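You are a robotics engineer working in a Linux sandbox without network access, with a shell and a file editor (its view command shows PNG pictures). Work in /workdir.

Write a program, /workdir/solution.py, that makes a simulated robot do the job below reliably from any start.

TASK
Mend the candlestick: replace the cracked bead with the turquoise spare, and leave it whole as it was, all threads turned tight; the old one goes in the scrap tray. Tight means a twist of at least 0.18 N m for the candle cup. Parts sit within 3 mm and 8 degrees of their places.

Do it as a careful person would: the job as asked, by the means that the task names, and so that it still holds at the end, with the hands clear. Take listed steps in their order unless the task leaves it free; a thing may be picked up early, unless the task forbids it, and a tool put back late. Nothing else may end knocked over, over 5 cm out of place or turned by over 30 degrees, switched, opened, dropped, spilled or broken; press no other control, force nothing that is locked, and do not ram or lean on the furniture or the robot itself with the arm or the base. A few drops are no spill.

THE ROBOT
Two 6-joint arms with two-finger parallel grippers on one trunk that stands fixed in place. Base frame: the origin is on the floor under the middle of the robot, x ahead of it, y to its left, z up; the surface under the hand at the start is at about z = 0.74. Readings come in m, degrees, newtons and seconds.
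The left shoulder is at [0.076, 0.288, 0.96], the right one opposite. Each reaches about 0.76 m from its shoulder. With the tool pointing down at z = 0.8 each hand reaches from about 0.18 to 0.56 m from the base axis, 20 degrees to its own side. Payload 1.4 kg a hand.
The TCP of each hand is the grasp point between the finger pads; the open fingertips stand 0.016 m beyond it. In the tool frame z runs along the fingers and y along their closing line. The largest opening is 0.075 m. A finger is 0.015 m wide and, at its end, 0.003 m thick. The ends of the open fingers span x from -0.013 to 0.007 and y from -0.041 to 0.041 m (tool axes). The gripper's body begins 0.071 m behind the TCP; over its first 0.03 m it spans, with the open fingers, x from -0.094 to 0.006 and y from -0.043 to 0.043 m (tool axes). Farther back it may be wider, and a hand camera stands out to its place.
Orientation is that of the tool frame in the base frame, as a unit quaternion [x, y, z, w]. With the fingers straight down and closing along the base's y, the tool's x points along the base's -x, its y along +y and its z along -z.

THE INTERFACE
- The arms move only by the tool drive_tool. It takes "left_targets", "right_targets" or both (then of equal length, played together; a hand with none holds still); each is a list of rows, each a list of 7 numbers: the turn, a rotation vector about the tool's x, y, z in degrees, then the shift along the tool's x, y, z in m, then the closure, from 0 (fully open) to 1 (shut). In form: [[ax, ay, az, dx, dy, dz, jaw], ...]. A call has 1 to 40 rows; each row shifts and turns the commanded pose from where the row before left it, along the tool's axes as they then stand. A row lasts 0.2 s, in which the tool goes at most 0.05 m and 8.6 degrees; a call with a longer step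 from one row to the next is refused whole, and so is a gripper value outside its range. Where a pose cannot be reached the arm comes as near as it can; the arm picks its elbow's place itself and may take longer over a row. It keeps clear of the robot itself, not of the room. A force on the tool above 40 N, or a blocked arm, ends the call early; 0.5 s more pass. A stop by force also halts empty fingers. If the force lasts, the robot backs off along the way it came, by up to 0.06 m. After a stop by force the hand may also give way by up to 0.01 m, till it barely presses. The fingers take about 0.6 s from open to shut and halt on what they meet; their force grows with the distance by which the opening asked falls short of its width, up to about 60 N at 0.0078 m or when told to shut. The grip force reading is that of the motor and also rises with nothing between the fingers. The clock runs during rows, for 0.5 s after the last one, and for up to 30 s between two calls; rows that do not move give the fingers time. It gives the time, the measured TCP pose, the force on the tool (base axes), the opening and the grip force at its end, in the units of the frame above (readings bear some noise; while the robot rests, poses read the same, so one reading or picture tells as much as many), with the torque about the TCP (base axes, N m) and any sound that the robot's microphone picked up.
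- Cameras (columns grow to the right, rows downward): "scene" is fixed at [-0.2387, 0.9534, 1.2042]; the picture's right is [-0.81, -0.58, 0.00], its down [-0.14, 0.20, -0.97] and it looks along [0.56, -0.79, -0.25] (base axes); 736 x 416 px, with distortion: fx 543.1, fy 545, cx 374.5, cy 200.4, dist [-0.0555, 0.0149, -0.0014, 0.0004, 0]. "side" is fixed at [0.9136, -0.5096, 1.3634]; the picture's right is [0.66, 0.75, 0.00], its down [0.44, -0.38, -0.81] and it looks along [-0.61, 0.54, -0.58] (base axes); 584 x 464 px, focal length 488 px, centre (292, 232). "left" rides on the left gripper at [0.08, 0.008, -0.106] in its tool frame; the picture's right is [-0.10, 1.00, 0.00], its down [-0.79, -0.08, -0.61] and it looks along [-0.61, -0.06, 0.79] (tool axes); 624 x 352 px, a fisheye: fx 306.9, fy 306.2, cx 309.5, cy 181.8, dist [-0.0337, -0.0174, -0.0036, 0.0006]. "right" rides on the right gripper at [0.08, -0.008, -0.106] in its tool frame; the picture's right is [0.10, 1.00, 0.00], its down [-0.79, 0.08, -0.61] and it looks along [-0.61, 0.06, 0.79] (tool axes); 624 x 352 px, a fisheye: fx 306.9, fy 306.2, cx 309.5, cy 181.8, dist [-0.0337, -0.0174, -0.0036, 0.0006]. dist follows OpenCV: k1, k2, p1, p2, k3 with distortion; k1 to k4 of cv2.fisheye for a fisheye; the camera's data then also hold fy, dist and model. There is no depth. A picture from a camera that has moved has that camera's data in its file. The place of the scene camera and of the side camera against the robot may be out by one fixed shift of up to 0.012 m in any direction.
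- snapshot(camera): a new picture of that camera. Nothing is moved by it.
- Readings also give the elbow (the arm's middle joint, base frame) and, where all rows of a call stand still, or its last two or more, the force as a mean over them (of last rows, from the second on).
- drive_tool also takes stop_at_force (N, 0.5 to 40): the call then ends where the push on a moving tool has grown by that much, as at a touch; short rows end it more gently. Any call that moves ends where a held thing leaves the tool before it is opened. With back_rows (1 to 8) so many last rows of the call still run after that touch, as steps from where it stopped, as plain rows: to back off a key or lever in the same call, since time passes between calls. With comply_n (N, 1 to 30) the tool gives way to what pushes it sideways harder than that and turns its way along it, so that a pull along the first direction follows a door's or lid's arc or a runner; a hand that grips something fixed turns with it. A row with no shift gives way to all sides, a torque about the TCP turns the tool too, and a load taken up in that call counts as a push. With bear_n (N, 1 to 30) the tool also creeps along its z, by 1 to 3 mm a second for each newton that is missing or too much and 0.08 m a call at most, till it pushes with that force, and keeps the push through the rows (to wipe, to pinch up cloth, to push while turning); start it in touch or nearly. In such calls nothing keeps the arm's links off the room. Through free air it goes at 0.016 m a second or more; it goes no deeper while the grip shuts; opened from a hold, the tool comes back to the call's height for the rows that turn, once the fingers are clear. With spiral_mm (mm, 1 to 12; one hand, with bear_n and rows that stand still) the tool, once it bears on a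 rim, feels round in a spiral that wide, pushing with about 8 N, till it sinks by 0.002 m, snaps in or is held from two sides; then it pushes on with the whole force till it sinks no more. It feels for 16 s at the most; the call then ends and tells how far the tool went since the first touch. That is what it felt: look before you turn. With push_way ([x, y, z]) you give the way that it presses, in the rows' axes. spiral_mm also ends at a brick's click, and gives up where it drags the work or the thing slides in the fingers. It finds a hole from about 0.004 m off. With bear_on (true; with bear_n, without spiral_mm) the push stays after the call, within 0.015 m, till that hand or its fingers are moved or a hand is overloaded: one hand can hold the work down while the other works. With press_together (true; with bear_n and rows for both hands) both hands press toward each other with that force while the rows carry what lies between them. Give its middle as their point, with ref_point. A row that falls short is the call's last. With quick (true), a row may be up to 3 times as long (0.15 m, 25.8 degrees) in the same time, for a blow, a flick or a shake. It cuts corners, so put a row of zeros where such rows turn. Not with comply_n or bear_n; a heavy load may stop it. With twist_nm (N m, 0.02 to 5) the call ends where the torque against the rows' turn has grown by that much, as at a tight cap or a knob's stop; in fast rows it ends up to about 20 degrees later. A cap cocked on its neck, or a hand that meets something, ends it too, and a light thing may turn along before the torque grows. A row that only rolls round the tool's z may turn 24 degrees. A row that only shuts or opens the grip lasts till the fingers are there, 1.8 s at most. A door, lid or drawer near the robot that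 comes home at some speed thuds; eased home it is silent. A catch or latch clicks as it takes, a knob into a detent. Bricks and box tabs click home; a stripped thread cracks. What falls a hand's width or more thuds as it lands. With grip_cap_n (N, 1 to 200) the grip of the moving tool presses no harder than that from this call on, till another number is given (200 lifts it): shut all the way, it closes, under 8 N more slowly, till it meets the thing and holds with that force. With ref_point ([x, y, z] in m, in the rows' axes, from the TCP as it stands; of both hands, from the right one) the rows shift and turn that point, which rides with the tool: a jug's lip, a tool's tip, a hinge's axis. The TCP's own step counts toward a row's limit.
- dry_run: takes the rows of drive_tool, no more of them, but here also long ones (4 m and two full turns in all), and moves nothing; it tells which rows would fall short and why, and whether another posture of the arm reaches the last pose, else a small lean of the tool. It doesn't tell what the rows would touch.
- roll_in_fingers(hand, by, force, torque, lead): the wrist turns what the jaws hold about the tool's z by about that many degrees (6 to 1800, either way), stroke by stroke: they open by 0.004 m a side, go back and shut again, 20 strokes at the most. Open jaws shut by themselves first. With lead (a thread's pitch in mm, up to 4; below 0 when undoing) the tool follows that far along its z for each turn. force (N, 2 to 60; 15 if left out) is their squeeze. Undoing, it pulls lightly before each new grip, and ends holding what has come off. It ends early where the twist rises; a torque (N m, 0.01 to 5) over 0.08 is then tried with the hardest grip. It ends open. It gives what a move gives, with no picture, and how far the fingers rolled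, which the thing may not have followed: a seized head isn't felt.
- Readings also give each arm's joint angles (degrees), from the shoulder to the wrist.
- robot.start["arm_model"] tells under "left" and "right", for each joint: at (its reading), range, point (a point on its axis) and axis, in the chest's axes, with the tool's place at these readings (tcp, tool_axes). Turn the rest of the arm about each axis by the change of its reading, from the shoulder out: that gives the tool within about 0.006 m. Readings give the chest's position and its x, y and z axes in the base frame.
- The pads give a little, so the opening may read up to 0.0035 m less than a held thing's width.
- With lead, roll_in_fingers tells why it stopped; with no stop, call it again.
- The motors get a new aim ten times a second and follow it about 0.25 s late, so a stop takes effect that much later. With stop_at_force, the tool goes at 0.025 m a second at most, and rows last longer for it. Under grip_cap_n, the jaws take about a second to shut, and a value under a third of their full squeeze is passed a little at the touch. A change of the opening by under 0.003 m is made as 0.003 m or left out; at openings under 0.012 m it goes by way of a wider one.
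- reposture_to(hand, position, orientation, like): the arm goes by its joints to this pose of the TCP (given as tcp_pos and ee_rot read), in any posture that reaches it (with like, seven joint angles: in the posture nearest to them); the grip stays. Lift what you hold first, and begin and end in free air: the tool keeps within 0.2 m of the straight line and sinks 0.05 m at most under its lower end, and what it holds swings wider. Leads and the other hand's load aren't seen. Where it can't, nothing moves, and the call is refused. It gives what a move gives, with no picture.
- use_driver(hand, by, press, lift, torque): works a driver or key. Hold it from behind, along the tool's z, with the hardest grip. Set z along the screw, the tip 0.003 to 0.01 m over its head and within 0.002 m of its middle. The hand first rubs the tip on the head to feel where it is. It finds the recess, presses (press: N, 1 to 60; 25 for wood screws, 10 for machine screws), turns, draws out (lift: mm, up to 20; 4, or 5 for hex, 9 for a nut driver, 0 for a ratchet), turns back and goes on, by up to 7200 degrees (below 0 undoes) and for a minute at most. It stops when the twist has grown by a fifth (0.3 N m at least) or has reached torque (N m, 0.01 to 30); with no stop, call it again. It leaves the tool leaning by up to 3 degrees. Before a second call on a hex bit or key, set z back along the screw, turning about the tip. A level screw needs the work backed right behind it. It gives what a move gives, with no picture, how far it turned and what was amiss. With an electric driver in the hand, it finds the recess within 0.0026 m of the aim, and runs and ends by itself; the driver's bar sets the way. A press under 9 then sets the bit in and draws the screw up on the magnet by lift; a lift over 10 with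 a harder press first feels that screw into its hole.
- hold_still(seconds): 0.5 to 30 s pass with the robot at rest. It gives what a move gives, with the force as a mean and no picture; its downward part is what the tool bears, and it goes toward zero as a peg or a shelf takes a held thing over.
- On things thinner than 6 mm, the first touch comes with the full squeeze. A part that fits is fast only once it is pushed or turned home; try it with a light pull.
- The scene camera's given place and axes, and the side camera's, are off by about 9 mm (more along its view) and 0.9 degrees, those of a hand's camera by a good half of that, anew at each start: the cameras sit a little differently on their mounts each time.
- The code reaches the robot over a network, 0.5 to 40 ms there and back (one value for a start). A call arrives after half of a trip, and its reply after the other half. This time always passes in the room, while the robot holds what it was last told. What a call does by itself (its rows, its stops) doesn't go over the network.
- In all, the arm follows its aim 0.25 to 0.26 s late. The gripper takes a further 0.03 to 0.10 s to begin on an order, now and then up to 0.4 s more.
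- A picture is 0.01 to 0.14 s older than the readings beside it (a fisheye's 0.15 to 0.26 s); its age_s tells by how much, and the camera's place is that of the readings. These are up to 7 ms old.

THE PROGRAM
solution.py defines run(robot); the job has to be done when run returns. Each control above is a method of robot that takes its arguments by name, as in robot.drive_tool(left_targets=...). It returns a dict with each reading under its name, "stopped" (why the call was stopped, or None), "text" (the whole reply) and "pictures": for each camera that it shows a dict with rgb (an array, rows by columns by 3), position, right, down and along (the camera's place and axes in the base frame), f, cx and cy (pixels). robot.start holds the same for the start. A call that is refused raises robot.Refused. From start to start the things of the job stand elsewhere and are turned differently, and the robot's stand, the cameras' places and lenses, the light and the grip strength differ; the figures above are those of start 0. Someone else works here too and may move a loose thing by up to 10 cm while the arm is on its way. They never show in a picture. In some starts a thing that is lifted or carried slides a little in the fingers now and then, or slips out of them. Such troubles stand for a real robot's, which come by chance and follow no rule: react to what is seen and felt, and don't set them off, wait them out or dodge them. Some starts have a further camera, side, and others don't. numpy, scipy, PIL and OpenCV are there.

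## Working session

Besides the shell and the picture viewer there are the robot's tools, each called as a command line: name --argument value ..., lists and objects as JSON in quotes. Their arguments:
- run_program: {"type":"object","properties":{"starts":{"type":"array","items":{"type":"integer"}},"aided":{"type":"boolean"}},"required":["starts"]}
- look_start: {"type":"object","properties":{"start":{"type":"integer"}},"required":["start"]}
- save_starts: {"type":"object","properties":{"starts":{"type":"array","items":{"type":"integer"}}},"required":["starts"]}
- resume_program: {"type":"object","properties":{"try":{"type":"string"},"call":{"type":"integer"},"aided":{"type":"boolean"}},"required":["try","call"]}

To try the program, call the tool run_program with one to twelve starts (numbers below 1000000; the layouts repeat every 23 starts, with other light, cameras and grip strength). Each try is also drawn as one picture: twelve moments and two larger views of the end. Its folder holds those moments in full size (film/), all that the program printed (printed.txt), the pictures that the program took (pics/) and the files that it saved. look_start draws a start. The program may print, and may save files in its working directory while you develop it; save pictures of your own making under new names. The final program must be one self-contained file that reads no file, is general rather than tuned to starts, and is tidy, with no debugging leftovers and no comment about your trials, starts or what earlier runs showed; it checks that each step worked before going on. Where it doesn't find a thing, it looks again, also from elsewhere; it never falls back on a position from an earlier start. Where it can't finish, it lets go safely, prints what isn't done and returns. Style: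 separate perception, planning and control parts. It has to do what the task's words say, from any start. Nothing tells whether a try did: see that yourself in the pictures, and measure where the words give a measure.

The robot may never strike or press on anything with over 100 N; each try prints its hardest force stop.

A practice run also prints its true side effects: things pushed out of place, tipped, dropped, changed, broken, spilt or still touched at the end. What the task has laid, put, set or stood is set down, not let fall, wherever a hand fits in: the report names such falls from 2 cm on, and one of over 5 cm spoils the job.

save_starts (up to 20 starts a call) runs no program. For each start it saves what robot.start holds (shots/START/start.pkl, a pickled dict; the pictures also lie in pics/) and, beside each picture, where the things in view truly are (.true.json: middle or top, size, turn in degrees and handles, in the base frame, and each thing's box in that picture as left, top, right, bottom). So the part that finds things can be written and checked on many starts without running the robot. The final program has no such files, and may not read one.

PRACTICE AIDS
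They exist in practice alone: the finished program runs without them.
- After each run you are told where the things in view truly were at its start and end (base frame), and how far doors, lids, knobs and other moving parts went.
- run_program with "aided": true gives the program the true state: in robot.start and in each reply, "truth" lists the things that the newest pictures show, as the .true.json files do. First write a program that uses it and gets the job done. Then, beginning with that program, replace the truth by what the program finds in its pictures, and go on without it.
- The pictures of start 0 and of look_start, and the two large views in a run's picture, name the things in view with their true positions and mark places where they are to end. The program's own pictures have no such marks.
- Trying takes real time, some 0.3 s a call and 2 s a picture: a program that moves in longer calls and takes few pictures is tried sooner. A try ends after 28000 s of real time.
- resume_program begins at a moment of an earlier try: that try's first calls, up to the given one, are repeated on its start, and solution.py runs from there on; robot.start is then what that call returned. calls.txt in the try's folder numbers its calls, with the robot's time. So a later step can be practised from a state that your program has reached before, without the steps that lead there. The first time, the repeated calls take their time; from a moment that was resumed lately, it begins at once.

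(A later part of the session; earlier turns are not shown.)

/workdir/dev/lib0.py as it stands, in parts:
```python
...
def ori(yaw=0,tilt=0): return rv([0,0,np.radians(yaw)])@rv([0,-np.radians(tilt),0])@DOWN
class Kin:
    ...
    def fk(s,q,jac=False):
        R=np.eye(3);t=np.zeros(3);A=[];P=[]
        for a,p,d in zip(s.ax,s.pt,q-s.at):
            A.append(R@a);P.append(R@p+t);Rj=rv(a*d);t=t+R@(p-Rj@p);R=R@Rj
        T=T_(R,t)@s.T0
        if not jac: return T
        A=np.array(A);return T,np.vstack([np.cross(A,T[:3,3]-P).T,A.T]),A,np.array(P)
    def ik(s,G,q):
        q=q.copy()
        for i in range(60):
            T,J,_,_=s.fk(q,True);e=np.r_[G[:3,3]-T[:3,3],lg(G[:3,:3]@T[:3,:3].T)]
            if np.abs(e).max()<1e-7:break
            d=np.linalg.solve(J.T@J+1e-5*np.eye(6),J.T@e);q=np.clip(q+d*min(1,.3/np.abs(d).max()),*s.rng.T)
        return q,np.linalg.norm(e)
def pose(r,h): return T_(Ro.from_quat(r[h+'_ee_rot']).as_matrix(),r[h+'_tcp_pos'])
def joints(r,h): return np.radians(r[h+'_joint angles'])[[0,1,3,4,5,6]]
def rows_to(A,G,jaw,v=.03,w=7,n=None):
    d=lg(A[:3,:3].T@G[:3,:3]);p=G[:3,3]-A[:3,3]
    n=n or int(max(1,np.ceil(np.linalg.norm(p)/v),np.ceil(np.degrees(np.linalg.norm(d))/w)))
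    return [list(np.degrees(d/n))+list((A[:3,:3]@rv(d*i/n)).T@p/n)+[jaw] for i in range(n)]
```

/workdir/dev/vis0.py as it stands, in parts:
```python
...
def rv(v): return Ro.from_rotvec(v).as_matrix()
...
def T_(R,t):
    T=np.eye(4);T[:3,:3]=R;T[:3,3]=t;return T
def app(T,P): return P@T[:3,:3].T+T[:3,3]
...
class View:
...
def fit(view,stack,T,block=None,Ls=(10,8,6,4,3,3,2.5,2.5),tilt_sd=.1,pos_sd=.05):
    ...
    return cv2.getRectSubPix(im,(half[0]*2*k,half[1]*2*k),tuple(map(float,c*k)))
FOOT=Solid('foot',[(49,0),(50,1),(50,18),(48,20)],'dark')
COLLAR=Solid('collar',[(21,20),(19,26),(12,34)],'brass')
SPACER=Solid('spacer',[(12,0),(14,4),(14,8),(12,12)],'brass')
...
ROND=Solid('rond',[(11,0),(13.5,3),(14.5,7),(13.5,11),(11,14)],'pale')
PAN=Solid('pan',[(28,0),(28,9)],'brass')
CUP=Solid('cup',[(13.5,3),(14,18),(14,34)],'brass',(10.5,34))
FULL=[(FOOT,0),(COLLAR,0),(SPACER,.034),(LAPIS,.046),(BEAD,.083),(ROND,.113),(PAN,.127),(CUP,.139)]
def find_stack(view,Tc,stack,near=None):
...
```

View /workdir/pics/z.png

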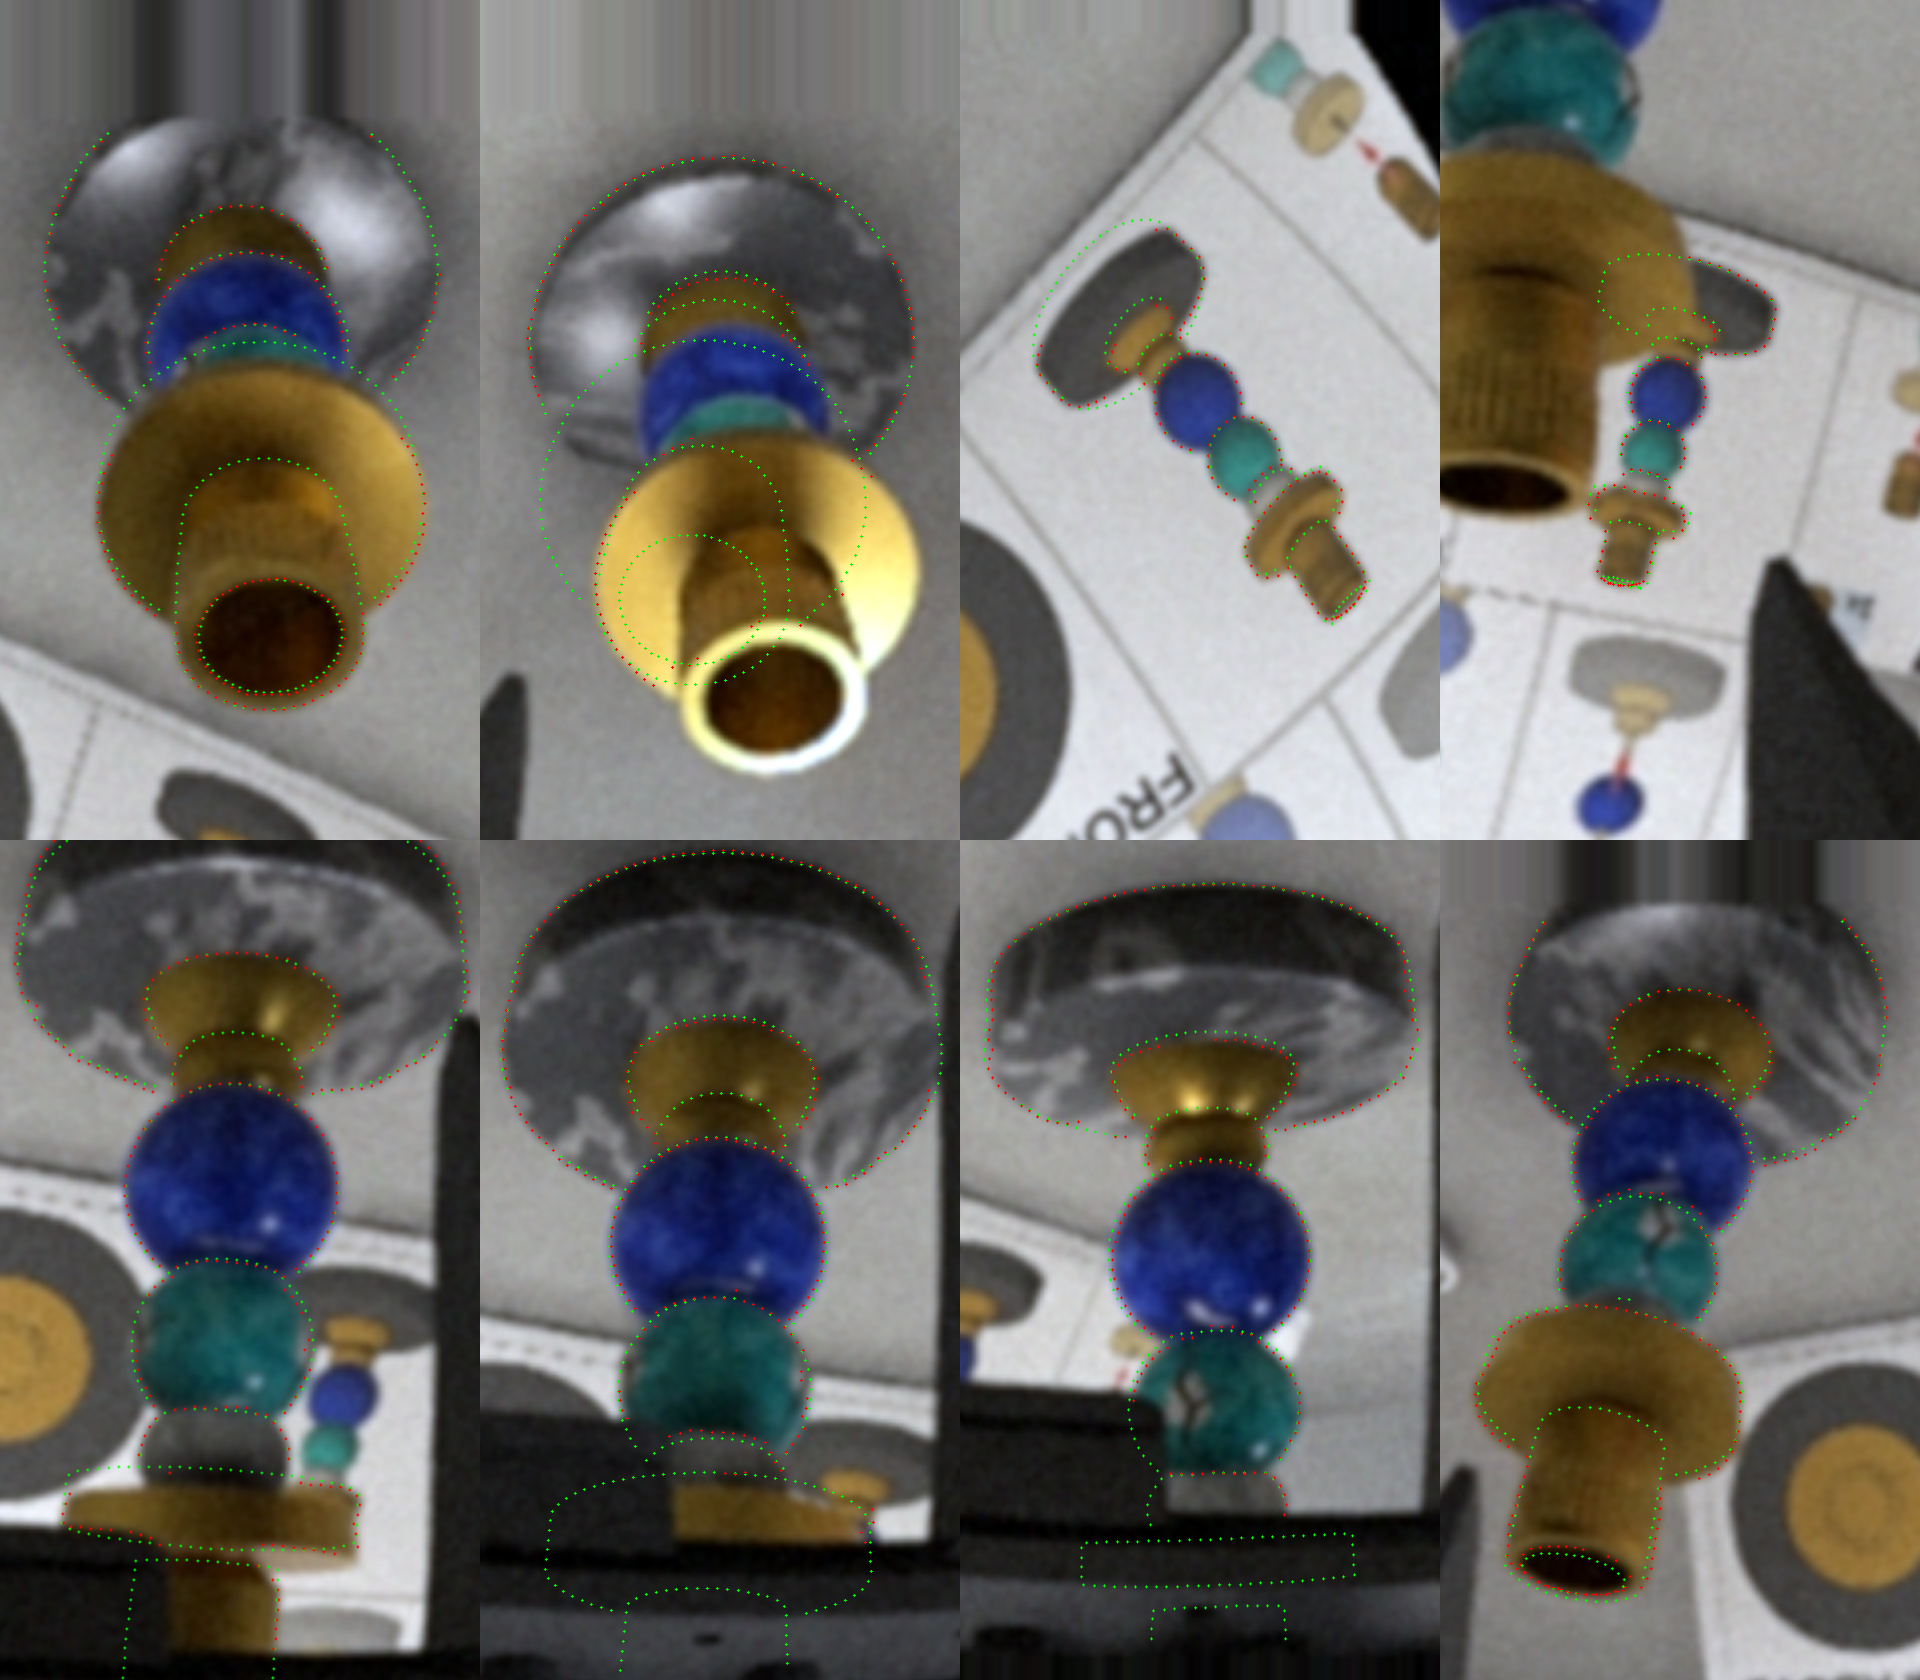

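```bash
cd /workdir; python3 - <<'E'
s=open('dev/vis0.py').read()
s=s.replace("[(28,0),(28,9)]","[(12,0),(28,3),(28,12)]").replace("[(49,0),(50,1),(50,18),(48,20)]","[(49,0),(50,1),(50,20),(48,22)]").replace("[(21,20),(19,26),(12,34)]","[(21,22),(19,27),(12,34)]").replace("(10.5,34)","(11,34)")
open('dev/vis0.py','w').write(s)
E
cat > dev/cal0.py <<'E'
from scipy.optimize import least_squares
# link masses (rough) at points given in the zero frame of each joint
def grav(K,q):
    T,J,A,P=K.fk(q,True)
    com=[(P[1]+P[2])/2,(P[2]+P[3])/2,(P[3]+P[4])/2,P[5],app(T,np.array([-.04,0,-.09]))];m=[1.4,1.0,.45,.4,.6]
    return np.array([sum(np.dot(A[j],np.cross(com[k]-P[j],[0,0,-9.81*m[k]])) for k in range(max(j-1,0),5)) for j in range(6)])
E
cat > a4.py <<'E'
import sys,pickle
for f in('lib0','vis0','cal0'): exec(open(f'dev/{f}.py').read())
np.set_printoptions(precision=2,suppress=True,linewidth=200)
D=pickle.load(open('runs/003_start3/log.pkl','rb'));L=D['log'];K=Kin(D['start'],'right');h='right'
B=np.array([.427,-.096,.74]);obs=[]
for i,l in enumerate(L):
    v=View(l['r']['pictures']['right']);M=pose(l['r'],h);q,_=K.ik(M,joints(l['r'],h))
    obs.append(dict(v=v,q=q,g=grav(K,q),tag=l['tag'],mount=np.linalg.inv(M)@v.pose))
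C0=T_(Ro.from_matrix(np.array([o['mount'][:3,:3] for o in obs])).mean().as_matrix(),np.mean([o['mount'][:3,3] for o in obs],0))
print(C0,np.std([o['mount'][:3,3] for o in obs],0)*1e3)
def cam(x,o): return K.fk(o['q']+x[:6]+x[12:18]*o['g'])@C0@T_(rv(x[6:9]),x[9:12])
def res1(x,o):
    f=o['f'];Tp=np.linalg.inv(cam(x,o))@T_(np.eye(3),B+x[18:21]);Ti=np.linalg.inv(f['T'])@Tp
    return np.r_[app(Ti,f['piv'])-f['piv'],-Ti[1,2],Ti[0,2]]
x=np.zeros(21)
for rnd in range(3):
    for o in obs:
        o['f']=find_stack(o['v'],o['v'].pose,FULL) if rnd==0 else fit(o['v'],FULL,np.linalg.inv(cam(x,o))@T_(np.eye(3),B+x[18:21]))
        o['W']=np.linalg.cholesky(np.linalg.inv(np.linalg.inv(o['f']['H'])*4+np.diag([.0007**2]*3+[.002**2]*2))).T
    sd=np.r_[[.05]*6,[.01]*3,[.004]*3,[.004]*3,[.02]*3,[.001]*3]
    x=least_squares(lambda x:np.r_[np.concatenate([o['W']@res1(x,o) for o in obs if np.abs(res1(x*0,o)[:3]).max()<.1]),x/sd],x,loss='soft_l1',x_scale=sd).x
print('off',np.degrees(x[:6]),'mount',np.degrees(x[6:9]),x[9:12]*1e3,'flex deg/Nm',np.degrees(x[12:18]),x[18:]*1e3)
for o in obs:
    r=res1(x,o);Rw=(cam(x,o)@o['f']['T'])[:3,:3];print(o['tag'],'%.2f'%o['f']['score'],Rw@r[:3]*1e3,np.degrees(Rw@np.r_[r[3:],0])[:2],o['g'],np.degrees(o['q']).round())
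for nm in ['foot','collar','spacer','lapis','bead','rond','pan','cup','cup_hole']:
    r=np.concatenate([o['f']['r'][(o['f']['names']==nm)&(o['f']['q']>.5)] for o in obs]);print(nm,len(r),np.percentile(r,[15,50,85]))
E
python3 a4.py
```

```text
Traceback (most recent call last):
  File "/workdir/a4.py", line 7, in <module>
    v=View(l['r']['pictures']['right']);M=pose(l['r'],h);q,_=K.ik(M,joints(l['r'],h))
                                          ~~~~^^^^^^^^^^
  File "<string>", line 29, in pose
KeyError: 'right_ee_rot'
```

```bash
cd /workdir; sed -i "s/M=pose(l\['r'\],h);q,_=K.ik(M,joints(l\['r'\],h))/M=pose(l['r1'],h);q,_=K.ik(M,joints(l['r1'],h))/" a4.py; python3 -c "
import pickle
L=pickle.load(open('runs/003_start3/log.pkl','rb'))['log'];print(L[0]['r'].keys(), L[0]['r1'].keys())"; python3 a4.py
```

```text
dict_keys(['stopped', 'text', 'taken', 'truth', 'pictures']) dict_keys(['stopped', 'text', 'time_s', 'left_tcp_pos', 'left_ee_rot', 'left_contact_force', 'left_mean force', 'left_wrist_torque', 'left_grip_width', 'left_gripper_force', 'left_joint angles', 'left_elbow', 'right_tcp_pos', 'right_ee_rot', 'right_contact_force', 'right_mean force', 'right_wrist_torque', 'right_grip_width', 'right_gripper_force', 'right_joint angles', 'right_elbow', 'chest position', 'chest axes', 'truth', 'pictures'])
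[[ 0.1  -0.79 -0.61  0.08]
 [ 1.    0.08  0.06 -0.01]
 [-0.   -0.61  0.79 -0.11]
 [ 0.    0.    0.    1.  ]] [0.36 0.29 0.17]
off [-0.58  1.18 -1.14  6.32 -0.61  1.68] mount [-0.56 -0.26  0.08] [-5.   -5.63 -9.29] flex deg/Nm [ 0.   -0.06  0.09  0.04  0.01  0.  ] [-21.77  -0.71   0.65]
first 0.66 [-0.32  1.56  0.84] [ 0.09 -0.07] [ 0.    9.15  5.26  0.44 -0.02 -0.  ] [29. 28. 72. 65. 92.  9.]
jaw0.3 0.65 [-0.67  1.59 -0.52] [-0.03  0.19] [ 0.    9.3   5.24  0.42 -0.02  0.  ] [29. 30. 72. 64. 92.  9.]
jaw0.6 0.63 [-0.78  1.57 -0.17] [0.06 0.06] [ 0.    9.31  5.24  0.42 -0.02  0.  ] [29. 30. 72. 64. 92.  9.]
jaw1.0 0.62 [-0.48  1.65 -0.67] [-0.01  0.16] [ 0.    9.31  5.24  0.42 -0.02  0.  ] [29. 30. 72. 64. 92.  9.]
jaw0.0 0.65 [-0.61  1.45 -0.45] [0.03 0.05] [ 0.    9.31  5.24  0.42 -0.02  0.  ] [29. 30. 72. 65. 92.  9.]
back01 0.66 [-1.02  1.75 -0.48] [-0.    0.09] [ 0.    9.3   5.24  0.42 -0.02  0.  ] [29. 30. 72. 64. 92.  9.]
back0-1 0.65 [ 0.91 -0.82 -0.39] [-0.08  0.1 ] [ 0.    9.28  5.24  0.42 -0.02  0.  ] [29. 30. 72. 64. 92.  9.]
back11 0.66 [ 0.24 -0.83 -0.66] [0.06 0.17] [ 0.    9.34  5.23  0.41 -0.02  0.  ] [29. 30. 72. 64. 92.  9.]
back1-1 0.64 [ 0.72 -0.5   0.86] [-0.01  0.04] [ 0.    9.16  5.27  0.45 -0.02  0.  ] [29. 28. 72. 64. 92.  9.]
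back21 0.66 [ 0.89 -0.67  0.77] [-0.06 -0.08] [ 0.    9.17  5.26  0.44 -0.02  0.  ] [29. 29. 72. 64. 92.  9.]
back2-1 0.66 [ 0.79 -0.75  0.33] [-0.07 -0.07] [ 0.    9.2   5.27  0.45 -0.02  0.  ] [29. 29. 72. 64. 92.  9.]
back31 0.66 [ 0.5  -0.53  0.39] [0.04 0.  ] [ 0.    9.2   5.26  0.44 -0.02  0.  ] [29. 29. 72. 65. 92.  9.]
back3-1 0.66 [ 0.81 -0.49  0.51] [-0.1  -0.07] [ 0.    9.22  5.27  0.45 -0.02 -0.  ] [29. 29. 72. 64. 92.  9.]
back41 0.66 [ 0.97 -0.6   0.47] [-0.03 -0.04] [ 0.    9.22  5.27  0.45 -0.02  0.  ] [29. 29. 72. 64. 93.  9.]
back4-1 0.64 [ 0.4  -0.05  0.31] [-0.02  0.16] [ 0.    9.19  5.26  0.44 -0.02 -0.  ] [29. 29. 72. 64. 92.  9.]
back51 0.66 [ 0.61 -0.04  0.62] [ 0.07 -0.  ] [ 0.    9.2   5.26  0.44 -0.02 -0.  ] [29. 29. 72. 64. 92.  9.]
back5-1 0.65 [0.49 0.08 0.47] [-0.02 -0.  ] [ 0.    9.21  5.26  0.44 -0.02  0.  ] [29. 29. 72. 65. 92.  8.]
p70,10 0.67 [ 0.1  -0.55  0.57] [-0.19  0.02] [0.   9.64 5.08 0.28 0.04 0.  ] [ 30.  34.  63.  74.  84. -39.]
p110,5 0.66 [-0.03 -0.22  0.89] [0.14 0.04] [0.   9.64 4.93 0.14 0.03 0.  ] [ 33.  35.  62.  81.  85. -77.]
p-30,10 0.53 [-0.31  0.45 -0.52] [-0.04  0.11] [ 0.    9.74  5.01  0.2  -0.06  0.  ] [28. 35. 63. 77. 98. 57.]
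p-70,5 0.58 [0.8  0.07 0.97] [-0.65 -0.44] [ 0.    9.51  4.88  0.07 -0.03  0.  ] [25. 35. 65. 82. 95. 95.]
p20,0 0.52 [-4.26 -1.09  0.03] [-0.06  0.09] [ 0.   10.74  4.98  0.28 -0.   -0.  ] [27. 45. 46. 81. 91. 24.]
p20,30 0.66 [-0.81 -0.7   0.58] [ 0.22 -0.3 ] [ 0.    7.85  5.51  0.71 -0.12  0.  ] [ 32.  17.  93.  44. 105.  26.]
p20,45 0.64 [-1.62 -1.09 -0.55] [ 0.12 -0.62] [ 0.    5.91  5.64  0.93 -0.2   0.  ] [ 41.   2. 114.  26. 117.  29.]
p20,20 0.78 [-2.47  1.06  1.23] [ 0.14 -1.08] [ 0.    5.73  5.31  0.51 -0.11  0.  ] [ 40.   3. 107.  52. 103.  34.]
p20,30 0.58 [ 0.58 -1.89 -0.42] [ 0.38 -1.92] [ 0.    5.53  4.68  0.68 -0.16  0.  ] [ 42.   6. 132.  17. 109.  35.]
p20,10 0.55 [-0.08 -0.    1.16] [ 0.21 -1.61] [ 0.    7.    4.56  0.32 -0.06  0.  ] [ 36.  17. 115.  38.  97.  33.]
p60,30 0.53 [ 0.14  1.43 -0.62] [ 1.21 -1.34] [0.   4.99 4.21 0.74 0.1  0.  ] [ 17.   5. 142.   4.  78. -23.]
p60,30 0.81 [-0.34 -1.55  1.27] [ 0.96 -1.3 ] [0.   4.06 5.52 0.74 0.1  0.  ] [ 17. -10. 122.  40.  78. -23.]
p-20,30 0.77 [-0.83 -0.04  0.05] [-0.95 -0.56] [ 0.    9.72  4.95  0.15 -0.28 -0.  ] [ 50.  36.  63.  79. 121.  87.]
p20,15 0.57 [-2.09  0.98  1.92] [-0.1   0.04] [ 0.    9.13  5.05  0.45 -0.07  0.  ] [30. 30. 56. 78. 98. 26.]
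p20,15 0.64 [-0.94  0.62  0.23] [-0.14 -0.14] [ 0.    9.17  5.24  0.41 -0.07  0.  ] [30. 29. 73. 64. 98. 26.]
foot 1372 [-0.63 -0.18  0.18]
collar 729 [-0.08  0.18  0.51]
spacer 18 [-1.21 -0.62 -0.19]
lapis 1125 [-0.83 -0.37  0.09]
bead 481 [-0.67  0.03  0.39]
rond 89 [-0.18  0.62  1.63]
pan 1919 [-1.59 -0.06  0.27]
cup 899 [-0.28 -0.06  0.28]
cup_hole 1280 [-0.06  0.14  0.43]
```

```bash
cd /workdir; cat > dev/e2.py <<'E'
def run(robot):
    np.set_printoptions(precision=2,suppress=True,linewidth=200)
    st=robot.start;h='right';K=Kin(st,h);log=[];fr=[];rng=np.random.default_rng(1)
    tr={t['name']:t for t in st['truth'] if 'centre' in t}
    foot=np.array(tr['candlestick foot']['centre']);tq=np.array(tr['turquoise spare']['centre'])
    S={'q':K.ik(pose(st,h),joints(st,h))[0],'jaw':0.}
    def send(qs):
        rows=[];A=K.fk(S['q'])
        for q in qs:
            G=K.fk(q);rows+=rows_to(A,G,S['jaw'],n=1);A=G
        for i in range(0,len(rows),40): r=robot.drive_tool(right_targets=rows[i:i+40])
        S['q']=qs[-1]
        if 'reach' in r['text'] or r['stopped']: print('!!',r['stopped'],[l for l in r['text'].split('\n') if 'reach' in l])
        return r
    def meas(r): return K.ik(pose(r,h),joints(r,h))[0]
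    def go(G):
        q,e=K.ik(G,S['q'])
        if e>1e-4 or (q<K.rng[:,0]+.03).any() or (q>K.rng[:,1]-.03).any(): return None
        n=int(np.ceil(np.abs(q-S['q']).max()/.06))+1
        return send([S['q']+(q-S['q'])*k/n for k in range(1,n+1)]+[q,q])
    def pic(r,tag):
        log.append(dict(tag=tag,r={k:v for k,v in r.items() if k!='pictures'},p=robot.snapshot(camera=h),qc=S['q'],jaw=S['jaw']))
    az=lambda p:np.degrees(np.arctan2(p[1]+.3,p[0]-.06))
    a=az(foot);u=np.array([np.cos(np.radians(a)),np.sin(np.radians(a)),0])
    go(T_(ori(0,20),[.3,-.3,.99]))
    r=go(T_(ori(-30,0),[.27,-.42,.90]))
    for j in (0,.25,.5,.75,1):
        S['jaw']=j;r=send([S['q']]*5);pic(r,'finger')
    S['jaw']=0;go(T_(ori(0,20),[.3,-.3,.99]))
    r=go(T_(ori(a,18),[foot[0],foot[1],.96]));q0=S['q'].copy()
    for k in range(110):
        qm=meas(r);du=np.radians(rng.uniform(-1.8,1.8,6))
        du=np.where(np.abs(qm-q0)>.03,-np.abs(du)*np.sign(qm-q0),du)
        if k<60: r=send([qm,qm+du,qm+du]);kind='step'
        else: r=send([qm,qm+du,qm]);kind='pulse'
        fr.append(dict(kind=kind,q=qm,du=du,q1=meas(r),F=r[h+'_contact_force'],M=r[h+'_wrist_torque']))
    for rep in range(2):
        r=robot.reposture_to(hand=h,position=list(K.fk(q0)[:3,3]),orientation=list(Ro.from_matrix(K.fk(q0)[:3,:3]).as_quat()));S['q']=q0.copy()
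        print('repost',r['time_s'],np.degrees(meas(r)-q0));r=send([q0]*2);print(r['time_s'],np.degrees(meas(r)-q0))
    P=[]
    for dy in (0,40,80,100,-40,-80):
        for tl,back,z in ((8,.0,.95),(18,.03,.95),(5,.04,.98)): P.append((a+dy,tl,foot[:2]-u[:2]*back,z))
    P+=[(a,tl,foot[:2]-u[:2]*b,z) for tl,b,z in((15,.08,.99),(25,.12,.97),(10,.12,.95),(20,.1,.9),(5,.1,.88),(30,.1,.85),(10,.1,.81),(20,.1,.95))]
    m=(foot+tq)[:2]/2
    P+=[(az(m)+dy,tl,m-[b,.0],z) for dy,tl,b,z in((0,15,.05,.97),(30,15,.1,.95),(30,10,.1,.85),(50,20,.1,.82),(20,5,.1,.82))]
    P+=[(az(tq)+dy,tl,tq[:2]-[b,.02],z) for dy,tl,b,z in((0,10,.05,.85),(40,10,.03,.84),(50,25,.03,.82),(20,15,.0,.9),(40,20,.05,.97))]
    for yaw,tl,xy,z in P:
        r=go(T_(ori(yaw,tl),[xy[0],xy[1],z]))
        if r: pic(r,f'{yaw-a:.0f},{tl},{z}')
    print(len(log),'pics')
    pickle.dump(dict(start=st,log=log,fr=fr),open('log.pkl','wb'))
E
cat dev/lib0.py dev/e2.py > solution.py
```

```text
(no output)
```

run_program --starts '[8,10,44]' --aided true

```text
start 8: the program ran to its end; ended at 246 s after 201 calls; force stops 0; side effects: none; picture: runs/004_start8/film.png
truly, at the start (base frame, m): candlestick foot middle [0.359, -0.183, 0.814], turned 74.0 degrees; brass spacer middle [0.359, -0.183, 0.78], turned 74.0 degrees; lapis globe middle [0.359, -0.183, 0.804], turned 74.0 degrees; turquoise spare middle [0.398, -0.309, 0.759], turned 82.0 degrees; howlite rondelle middle [0.359, -0.183, 0.86], turned 74.0 degrees; drip pan middle [0.359, -0.183, 0.873], turned 74.0 degrees; candle cup middle [0.359, -0.183, 0.896], turned 74.0 degrees; cracked bead middle [0.359, -0.183, 0.838], turned 74.0 degrees; scrap tray top [0.343, 0.11, 0.744], turned -76.0 degrees; malachite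 spare middle [0.389, -0.372, 0.756], turned 82.0 degrees; spares dish middle [0.39, -0.368, 0.746], turned -98.0 degrees; amethyst spare middle [0.38, -0.432, 0.756], turned 82.0 degrees; scrap tray middle [0.343, 0.11, 0.755], turned -76.0 degrees; polishing cloth middle [0.53, 0.45, 0.758], its own corners [[0.582, 0.526, 0.741], [0.531, 0.533, 0.748], [0.507, 0.356, 0.741], [0.613, 0.436, 0.753]], 29% lying open
truly, at the end (base frame, m): candlestick foot middle [0.36, -0.187, 0.814], turned 79.0 degrees; brass spacer middle [0.36, -0.187, 0.78], turned 79.0 degrees; lapis globe middle [0.36, -0.187, 0.804], turned 79.0 degrees; turquoise spare middle [0.398, -0.309, 0.759], turned 82.0 degrees; howlite rondelle middle [0.36, -0.187, 0.86], turned 79.0 degrees; drip pan middle [0.36, -0.187, 0.873], turned 79.0 degrees; candle cup middle [0.36, -0.187, 0.896], turned 79.0 degrees; cracked bead middle [0.36, -0.187, 0.838], turned 79.0 degrees; scrap tray top [0.343, 0.11, 0.744], turned -76.0 degrees; malachite spare middle [0.389, -0.372, 0.756], turned 82.0 degrees; spares dish middle [0.39, -0.368, 0.746], turned -98.0 degrees; amethyst spare middle [0.38, -0.432, 0.756], turned 82.0 degrees; scrap tray middle [0.343, 0.11, 0.755], turned -76.0 degrees; polishing cloth middle [0.53, 0.45, 0.758], its own corners [[0.582, 0.526, 0.741], [0.531, 0.533, 0.748], [0.507, 0.356, 0.741], [0.613, 0.436, 0.753]], 29% lying open
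repost 144.4 [ 0.25  1.03 -0.63  0.67  0.36  0.36]
145.3 [ 0.18  0.71 -0.53  0.54  0.29  0.29]
repost 146.0 [ 0.18  0.71 -0.53  0.54  0.29  0.29]
146.9 [ 0.16  0.7  -0.52  0.54  0.29  0.28]
41 pics

start 10: the program ran to its end; ended at 253 s after 199 calls; force stops 0; side effects: none; picture: runs/004_start10/film.png
truly, at the start (base frame, m): candlestick foot middle [0.474, -0.112, 0.814], turned 50.0 degrees; brass spacer middle [0.474, -0.112, 0.78], turned 50.0 degrees; lapis globe middle [0.474, -0.112, 0.804], turned 50.0 degrees; turquoise spare middle [0.382, -0.258, 0.759], turned 95.0 degrees; howlite rondelle middle [0.474, -0.112, 0.86], turned 50.0 degrees; drip pan middle [0.474, -0.112, 0.873], turned 50.0 degrees; candle cup middle [0.474, -0.112, 0.896], turned 50.0 degrees; cracked bead middle [0.474, -0.112, 0.838], turned 50.0 degrees; scrap tray top [0.391, 0.233, 0.744], turned -81.0 degrees; scrap tray middle [0.391, 0.233, 0.755], turned -81.0 degrees; malachite spare middle [0.388, -0.321, 0.756], turned 95.0 degrees; spares dish middle [0.388, -0.317, 0.746], turned -85.0 degrees; amethyst spare middle [0.394, -0.381, 0.756], turned 95.0 degrees; polishing cloth middle [0.53, 0.5, 0.758], its own corners [[0.582, 0.576, 0.741], [0.531, 0.583, 0.748], [0.507, 0.406, 0.741], [0.613, 0.486, 0.753]], 29% lying open
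truly, at the end (base frame, m): candlestick foot middle [0.474, -0.112, 0.814], turned 50.0 degrees; brass spacer middle [0.474, -0.112, 0.78], turned 50.0 degrees; lapis globe middle [0.474, -0.112, 0.804], turned 50.0 degrees; turquoise spare middle [0.382, -0.258, 0.759], turned 95.0 degrees; howlite rondelle middle [0.474, -0.112, 0.86], turned 50.0 degrees; drip pan middle [0.474, -0.112, 0.873], turned 50.0 degrees; candle cup middle [0.474, -0.112, 0.896], turned 50.0 degrees; cracked bead middle [0.474, -0.112, 0.838], turned 50.0 degrees; scrap tray top [0.391, 0.233, 0.744], turned -81.0 degrees; malachite spare middle [0.388, -0.321, 0.756], turned 95.0 degrees; spares dish middle [0.388, -0.317, 0.746], turned -85.0 degrees; amethyst spare middle [0.394, -0.381, 0.756], turned 95.0 degrees; scrap tray middle [0.391, 0.233, 0.755], turned -81.0 degrees; polishing cloth middle [0.53, 0.5, 0.758], its own corners [[0.582, 0.576, 0.741], [0.531, 0.583, 0.748], [0.507, 0.406, 0.741], [0.613, 0.486, 0.753]], 29% lying open; candlestick leaflet middle [0.693, -0.095, 0.873], turned -96.0 degrees
repost 146.8 [-0.22  0.65  0.11  0.   -0.38 -0.49]
147.7 [-0.21  0.66  0.12 -0.01 -0.38 -0.48]
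repost 148.4 [-0.21  0.66  0.12 -0.01 -0.38 -0.48]
149.3 [-0.2   0.7   0.03  0.03 -0.37 -0.48]
40 pics

start 44: the program ran to its end; ended at 251 s after 201 calls; force stops 0; side effects: none; picture: runs/004_start44/film.png
truly, at the start (base frame, m): candlestick foot middle [0.402, -0.189, 0.814], turned 159.0 degrees; brass spacer middle [0.402, -0.189, 0.78], turned 159.0 degrees; lapis globe middle [0.402, -0.189, 0.804], turned 159.0 degrees; turquoise spare middle [0.422, -0.361, 0.759], turned 83.0 degrees; howlite rondelle middle [0.402, -0.189, 0.86], turned 159.0 degrees; drip pan middle [0.402, -0.189, 0.873], turned 159.0 degrees; candle cup middle [0.402, -0.189, 0.896], turned 159.0 degrees; cracked bead middle [0.402, -0.189, 0.838], turned 159.0 degrees; scrap tray top [0.35, 0.11, 0.744], turned -95.0 degrees; malachite spare middle [0.413, -0.425, 0.756], turned 83.0 degrees; scrap tray middle [0.35, 0.11, 0.755], turned -95.0 degrees; spares dish middle [0.414, -0.421, 0.746], turned -97.0 degrees; amethyst spare middle [0.405, -0.484, 0.756], turned 83.0 degrees; polishing cloth middle [0.53, 0.4, 0.758], its own corners [[0.582, 0.476, 0.741], [0.531, 0.483, 0.748], [0.507, 0.306, 0.741], [0.613, 0.386, 0.753]], 29% lying open
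truly, at the end (base frame, m): candlestick foot middle [0.402, -0.189, 0.814], turned 159.0 degrees; brass spacer middle [0.402, -0.189, 0.78], turned 159.0 degrees; lapis globe middle [0.402, -0.189, 0.804], turned 159.0 degrees; turquoise spare middle [0.422, -0.361, 0.759], turned 83.0 degrees; howlite rondelle middle [0.402, -0.189, 0.86], turned 159.0 degrees; drip pan middle [0.402, -0.189, 0.873], turned 159.0 degrees; candle cup middle [0.402, -0.189, 0.896], turned 159.0 degrees; cracked bead middle [0.402, -0.189, 0.838], turned 159.0 degrees; scrap tray top [0.35, 0.11, 0.744], turned -95.0 degrees; malachite spare middle [0.413, -0.425, 0.756], turned 83.0 degrees; spares dish middle [0.414, -0.421, 0.746], turned -97.0 degrees; amethyst spare middle [0.405, -0.484, 0.756], turned 83.0 degrees; scrap tray middle [0.35, 0.11, 0.755], turned -95.0 degrees; polishing cloth middle [0.53, 0.4, 0.758], its own corners [[0.582, 0.476, 0.741], [0.531, 0.483, 0.748], [0.507, 0.306, 0.741], [0.613, 0.386, 0.753]], 29% lying open
repost 146.8 [-0.3   0.83  0.9  -0.22 -0.51 -0.28]
147.7 [-0.29  0.84  0.87 -0.19 -0.5  -0.26]
repost 148.5 [-0.29  0.86  0.82 -0.17 -0.5  -0.27]
149.4 [-0.28  0.86  0.79 -0.14 -0.5  -0.25]
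41 pics
```

```bash
cd /workdir; python3 -c "import matplotlib; print(matplotlib.__version__)"; cat > dev/plot.py <<'E'
import cv2,numpy as np
def panel(series,xr=None,yr=None,title='',size=(310,300),line=False):
    w,h=size;im=np.full((h,w,3),255,np.uint8)
    X=np.concatenate([s[0] for s in series]);Y=np.concatenate([s[1] for s in series])
    xr=xr or (X.min(),X.max()+1e-9);yr=yr or (Y.min(),Y.max()+1e-9)
    fx=lambda x:int(30+(x-xr[0])/(xr[1]-xr[0])*(w-40));fy=lambda y:int(h-20-(y-yr[0])/(yr[1]-yr[0])*(h-40))
    for r,ax in((xr,0),(yr,1)):
        s=10**np.floor(np.log10((r[1]-r[0])/2));s*=5 if (r[1]-r[0])/s>15 else 2 if (r[1]-r[0])/s>8 else 1
        for t in np.arange(np.ceil(r[0]/s)*s,r[1]+1e-9,s):
            c=(150,)*3 if abs(t)<1e-9 else (225,)*3
            if ax==0: cv2.line(im,(fx(t),20),(fx(t),h-20),c);cv2.putText(im,'%g'%round(t,4),(fx(t)-10,h-6),0,.33,(0,0,0))
            else: cv2.line(im,(30,fy(t)),(w-10,fy(t)),c);cv2.putText(im,'%g'%round(t,4),(1,fy(t)+3),0,.33,(0,0,0))
    C=[(0,0,220),(0,160,0),(220,0,0),(0,160,220),(200,0,200),(150,150,0),(0,0,0)]
    for k,(x,y) in enumerate(series):
        p=[(fx(a),fy(np.clip(b,*yr))) for a,b in zip(x,y)]
        for u in p: cv2.circle(im,u,2 if len(p)<400 else 1,C[k%7],-1)
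        if line: cv2.polylines(im,[np.array(p)],False,C[k%7])
    cv2.putText(im,title,(35,13),0,.45,(0,0,0));return im
def grid(ps,n,f='pics/z.png'):
    while len(ps)%n: ps.append(ps[0]*0)
    cv2.imwrite(f,np.vstack([np.hstack(ps[i:i+n]) for i in range(0,len(ps),n)]))
E
cat > a5.py <<'E'
import pickle
for f in('lib0','plot'): exec(open(f'dev/{f}.py').read())
np.set_printoptions(precision=2,suppress=True,linewidth=200)
D=[pickle.load(open(f'runs/004_start{s}/log.pkl','rb')) for s in (8,10,44)];ps=[]
for kind in('step','pulse'):
  for j in range(6):
    ps.append(panel([(np.degrees([f['du'][j] for f in d['fr'] if f['kind']==kind]),np.degrees([f['q1'][j]-f['q'][j] for f in d['fr'] if f['kind']==kind])) for d in D],(-2,2),(-1.5,1.5),f'{kind} j{j}'))
for j in range(6):
    S=[]
    for d in D:
        K=Kin(d['start'],'right');fr=d['fr']
        S.append((np.degrees([(f['q']+f['du']*(f['kind']=='step')-f['q1'])[j] for f in fr]),np.array([(K.fk(f['q1'],True)[1].T@np.r_[f['F'],f['M']])[j] for f in fr])))
        x,y=S[-1];p=np.polyfit(x,y,1);print(j,p,np.std(y-np.polyval(p,x)).round(3),end=' | ')
    print();ps.append(panel(S,title=f'tau j{j}'))
grid(ps,6)
E
python3 a5.py
```

```text
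0 [-0.7  -0.06] 0.217 | 0 [-0.76  0.01] 0.247 | 0 [-0.55 -0.01] 0.226 | 
1 [-0.14  0.09] 0.406 | 1 [ 0.01 -0.03] 0.706 | 1 [-0.02  0.06] 0.467 | 
2 [-1.4   0.19] 0.714 | 2 [-1.01 -0.33] 1.18 | 2 [-1.  -0.1] 0.935 | 
3 [0.12 0.13] 0.585 | 3 [ 0.09 -0.21] 0.983 | 3 [-0.36 -0.03] 0.681 | 
4 [-0.04 -0.  ] 0.138 | 4 [-0.07 -0.  ] 0.108 | 4 [-0.  0.] 0.129 | 
5 [-0.11 -0.  ] 0.057 | 5 [-0.08 -0.  ] 0.047 | 5 [-0.11  0.01] 0.051 | Traceback (most recent call last):
  File "<string>", line 1, in <module>
    import matplotlib; print(matplotlib.__version__)
    ^^^^^^^^^^^^^^^^^
ModuleNotFoundError: No module named 'matplotlib'
```

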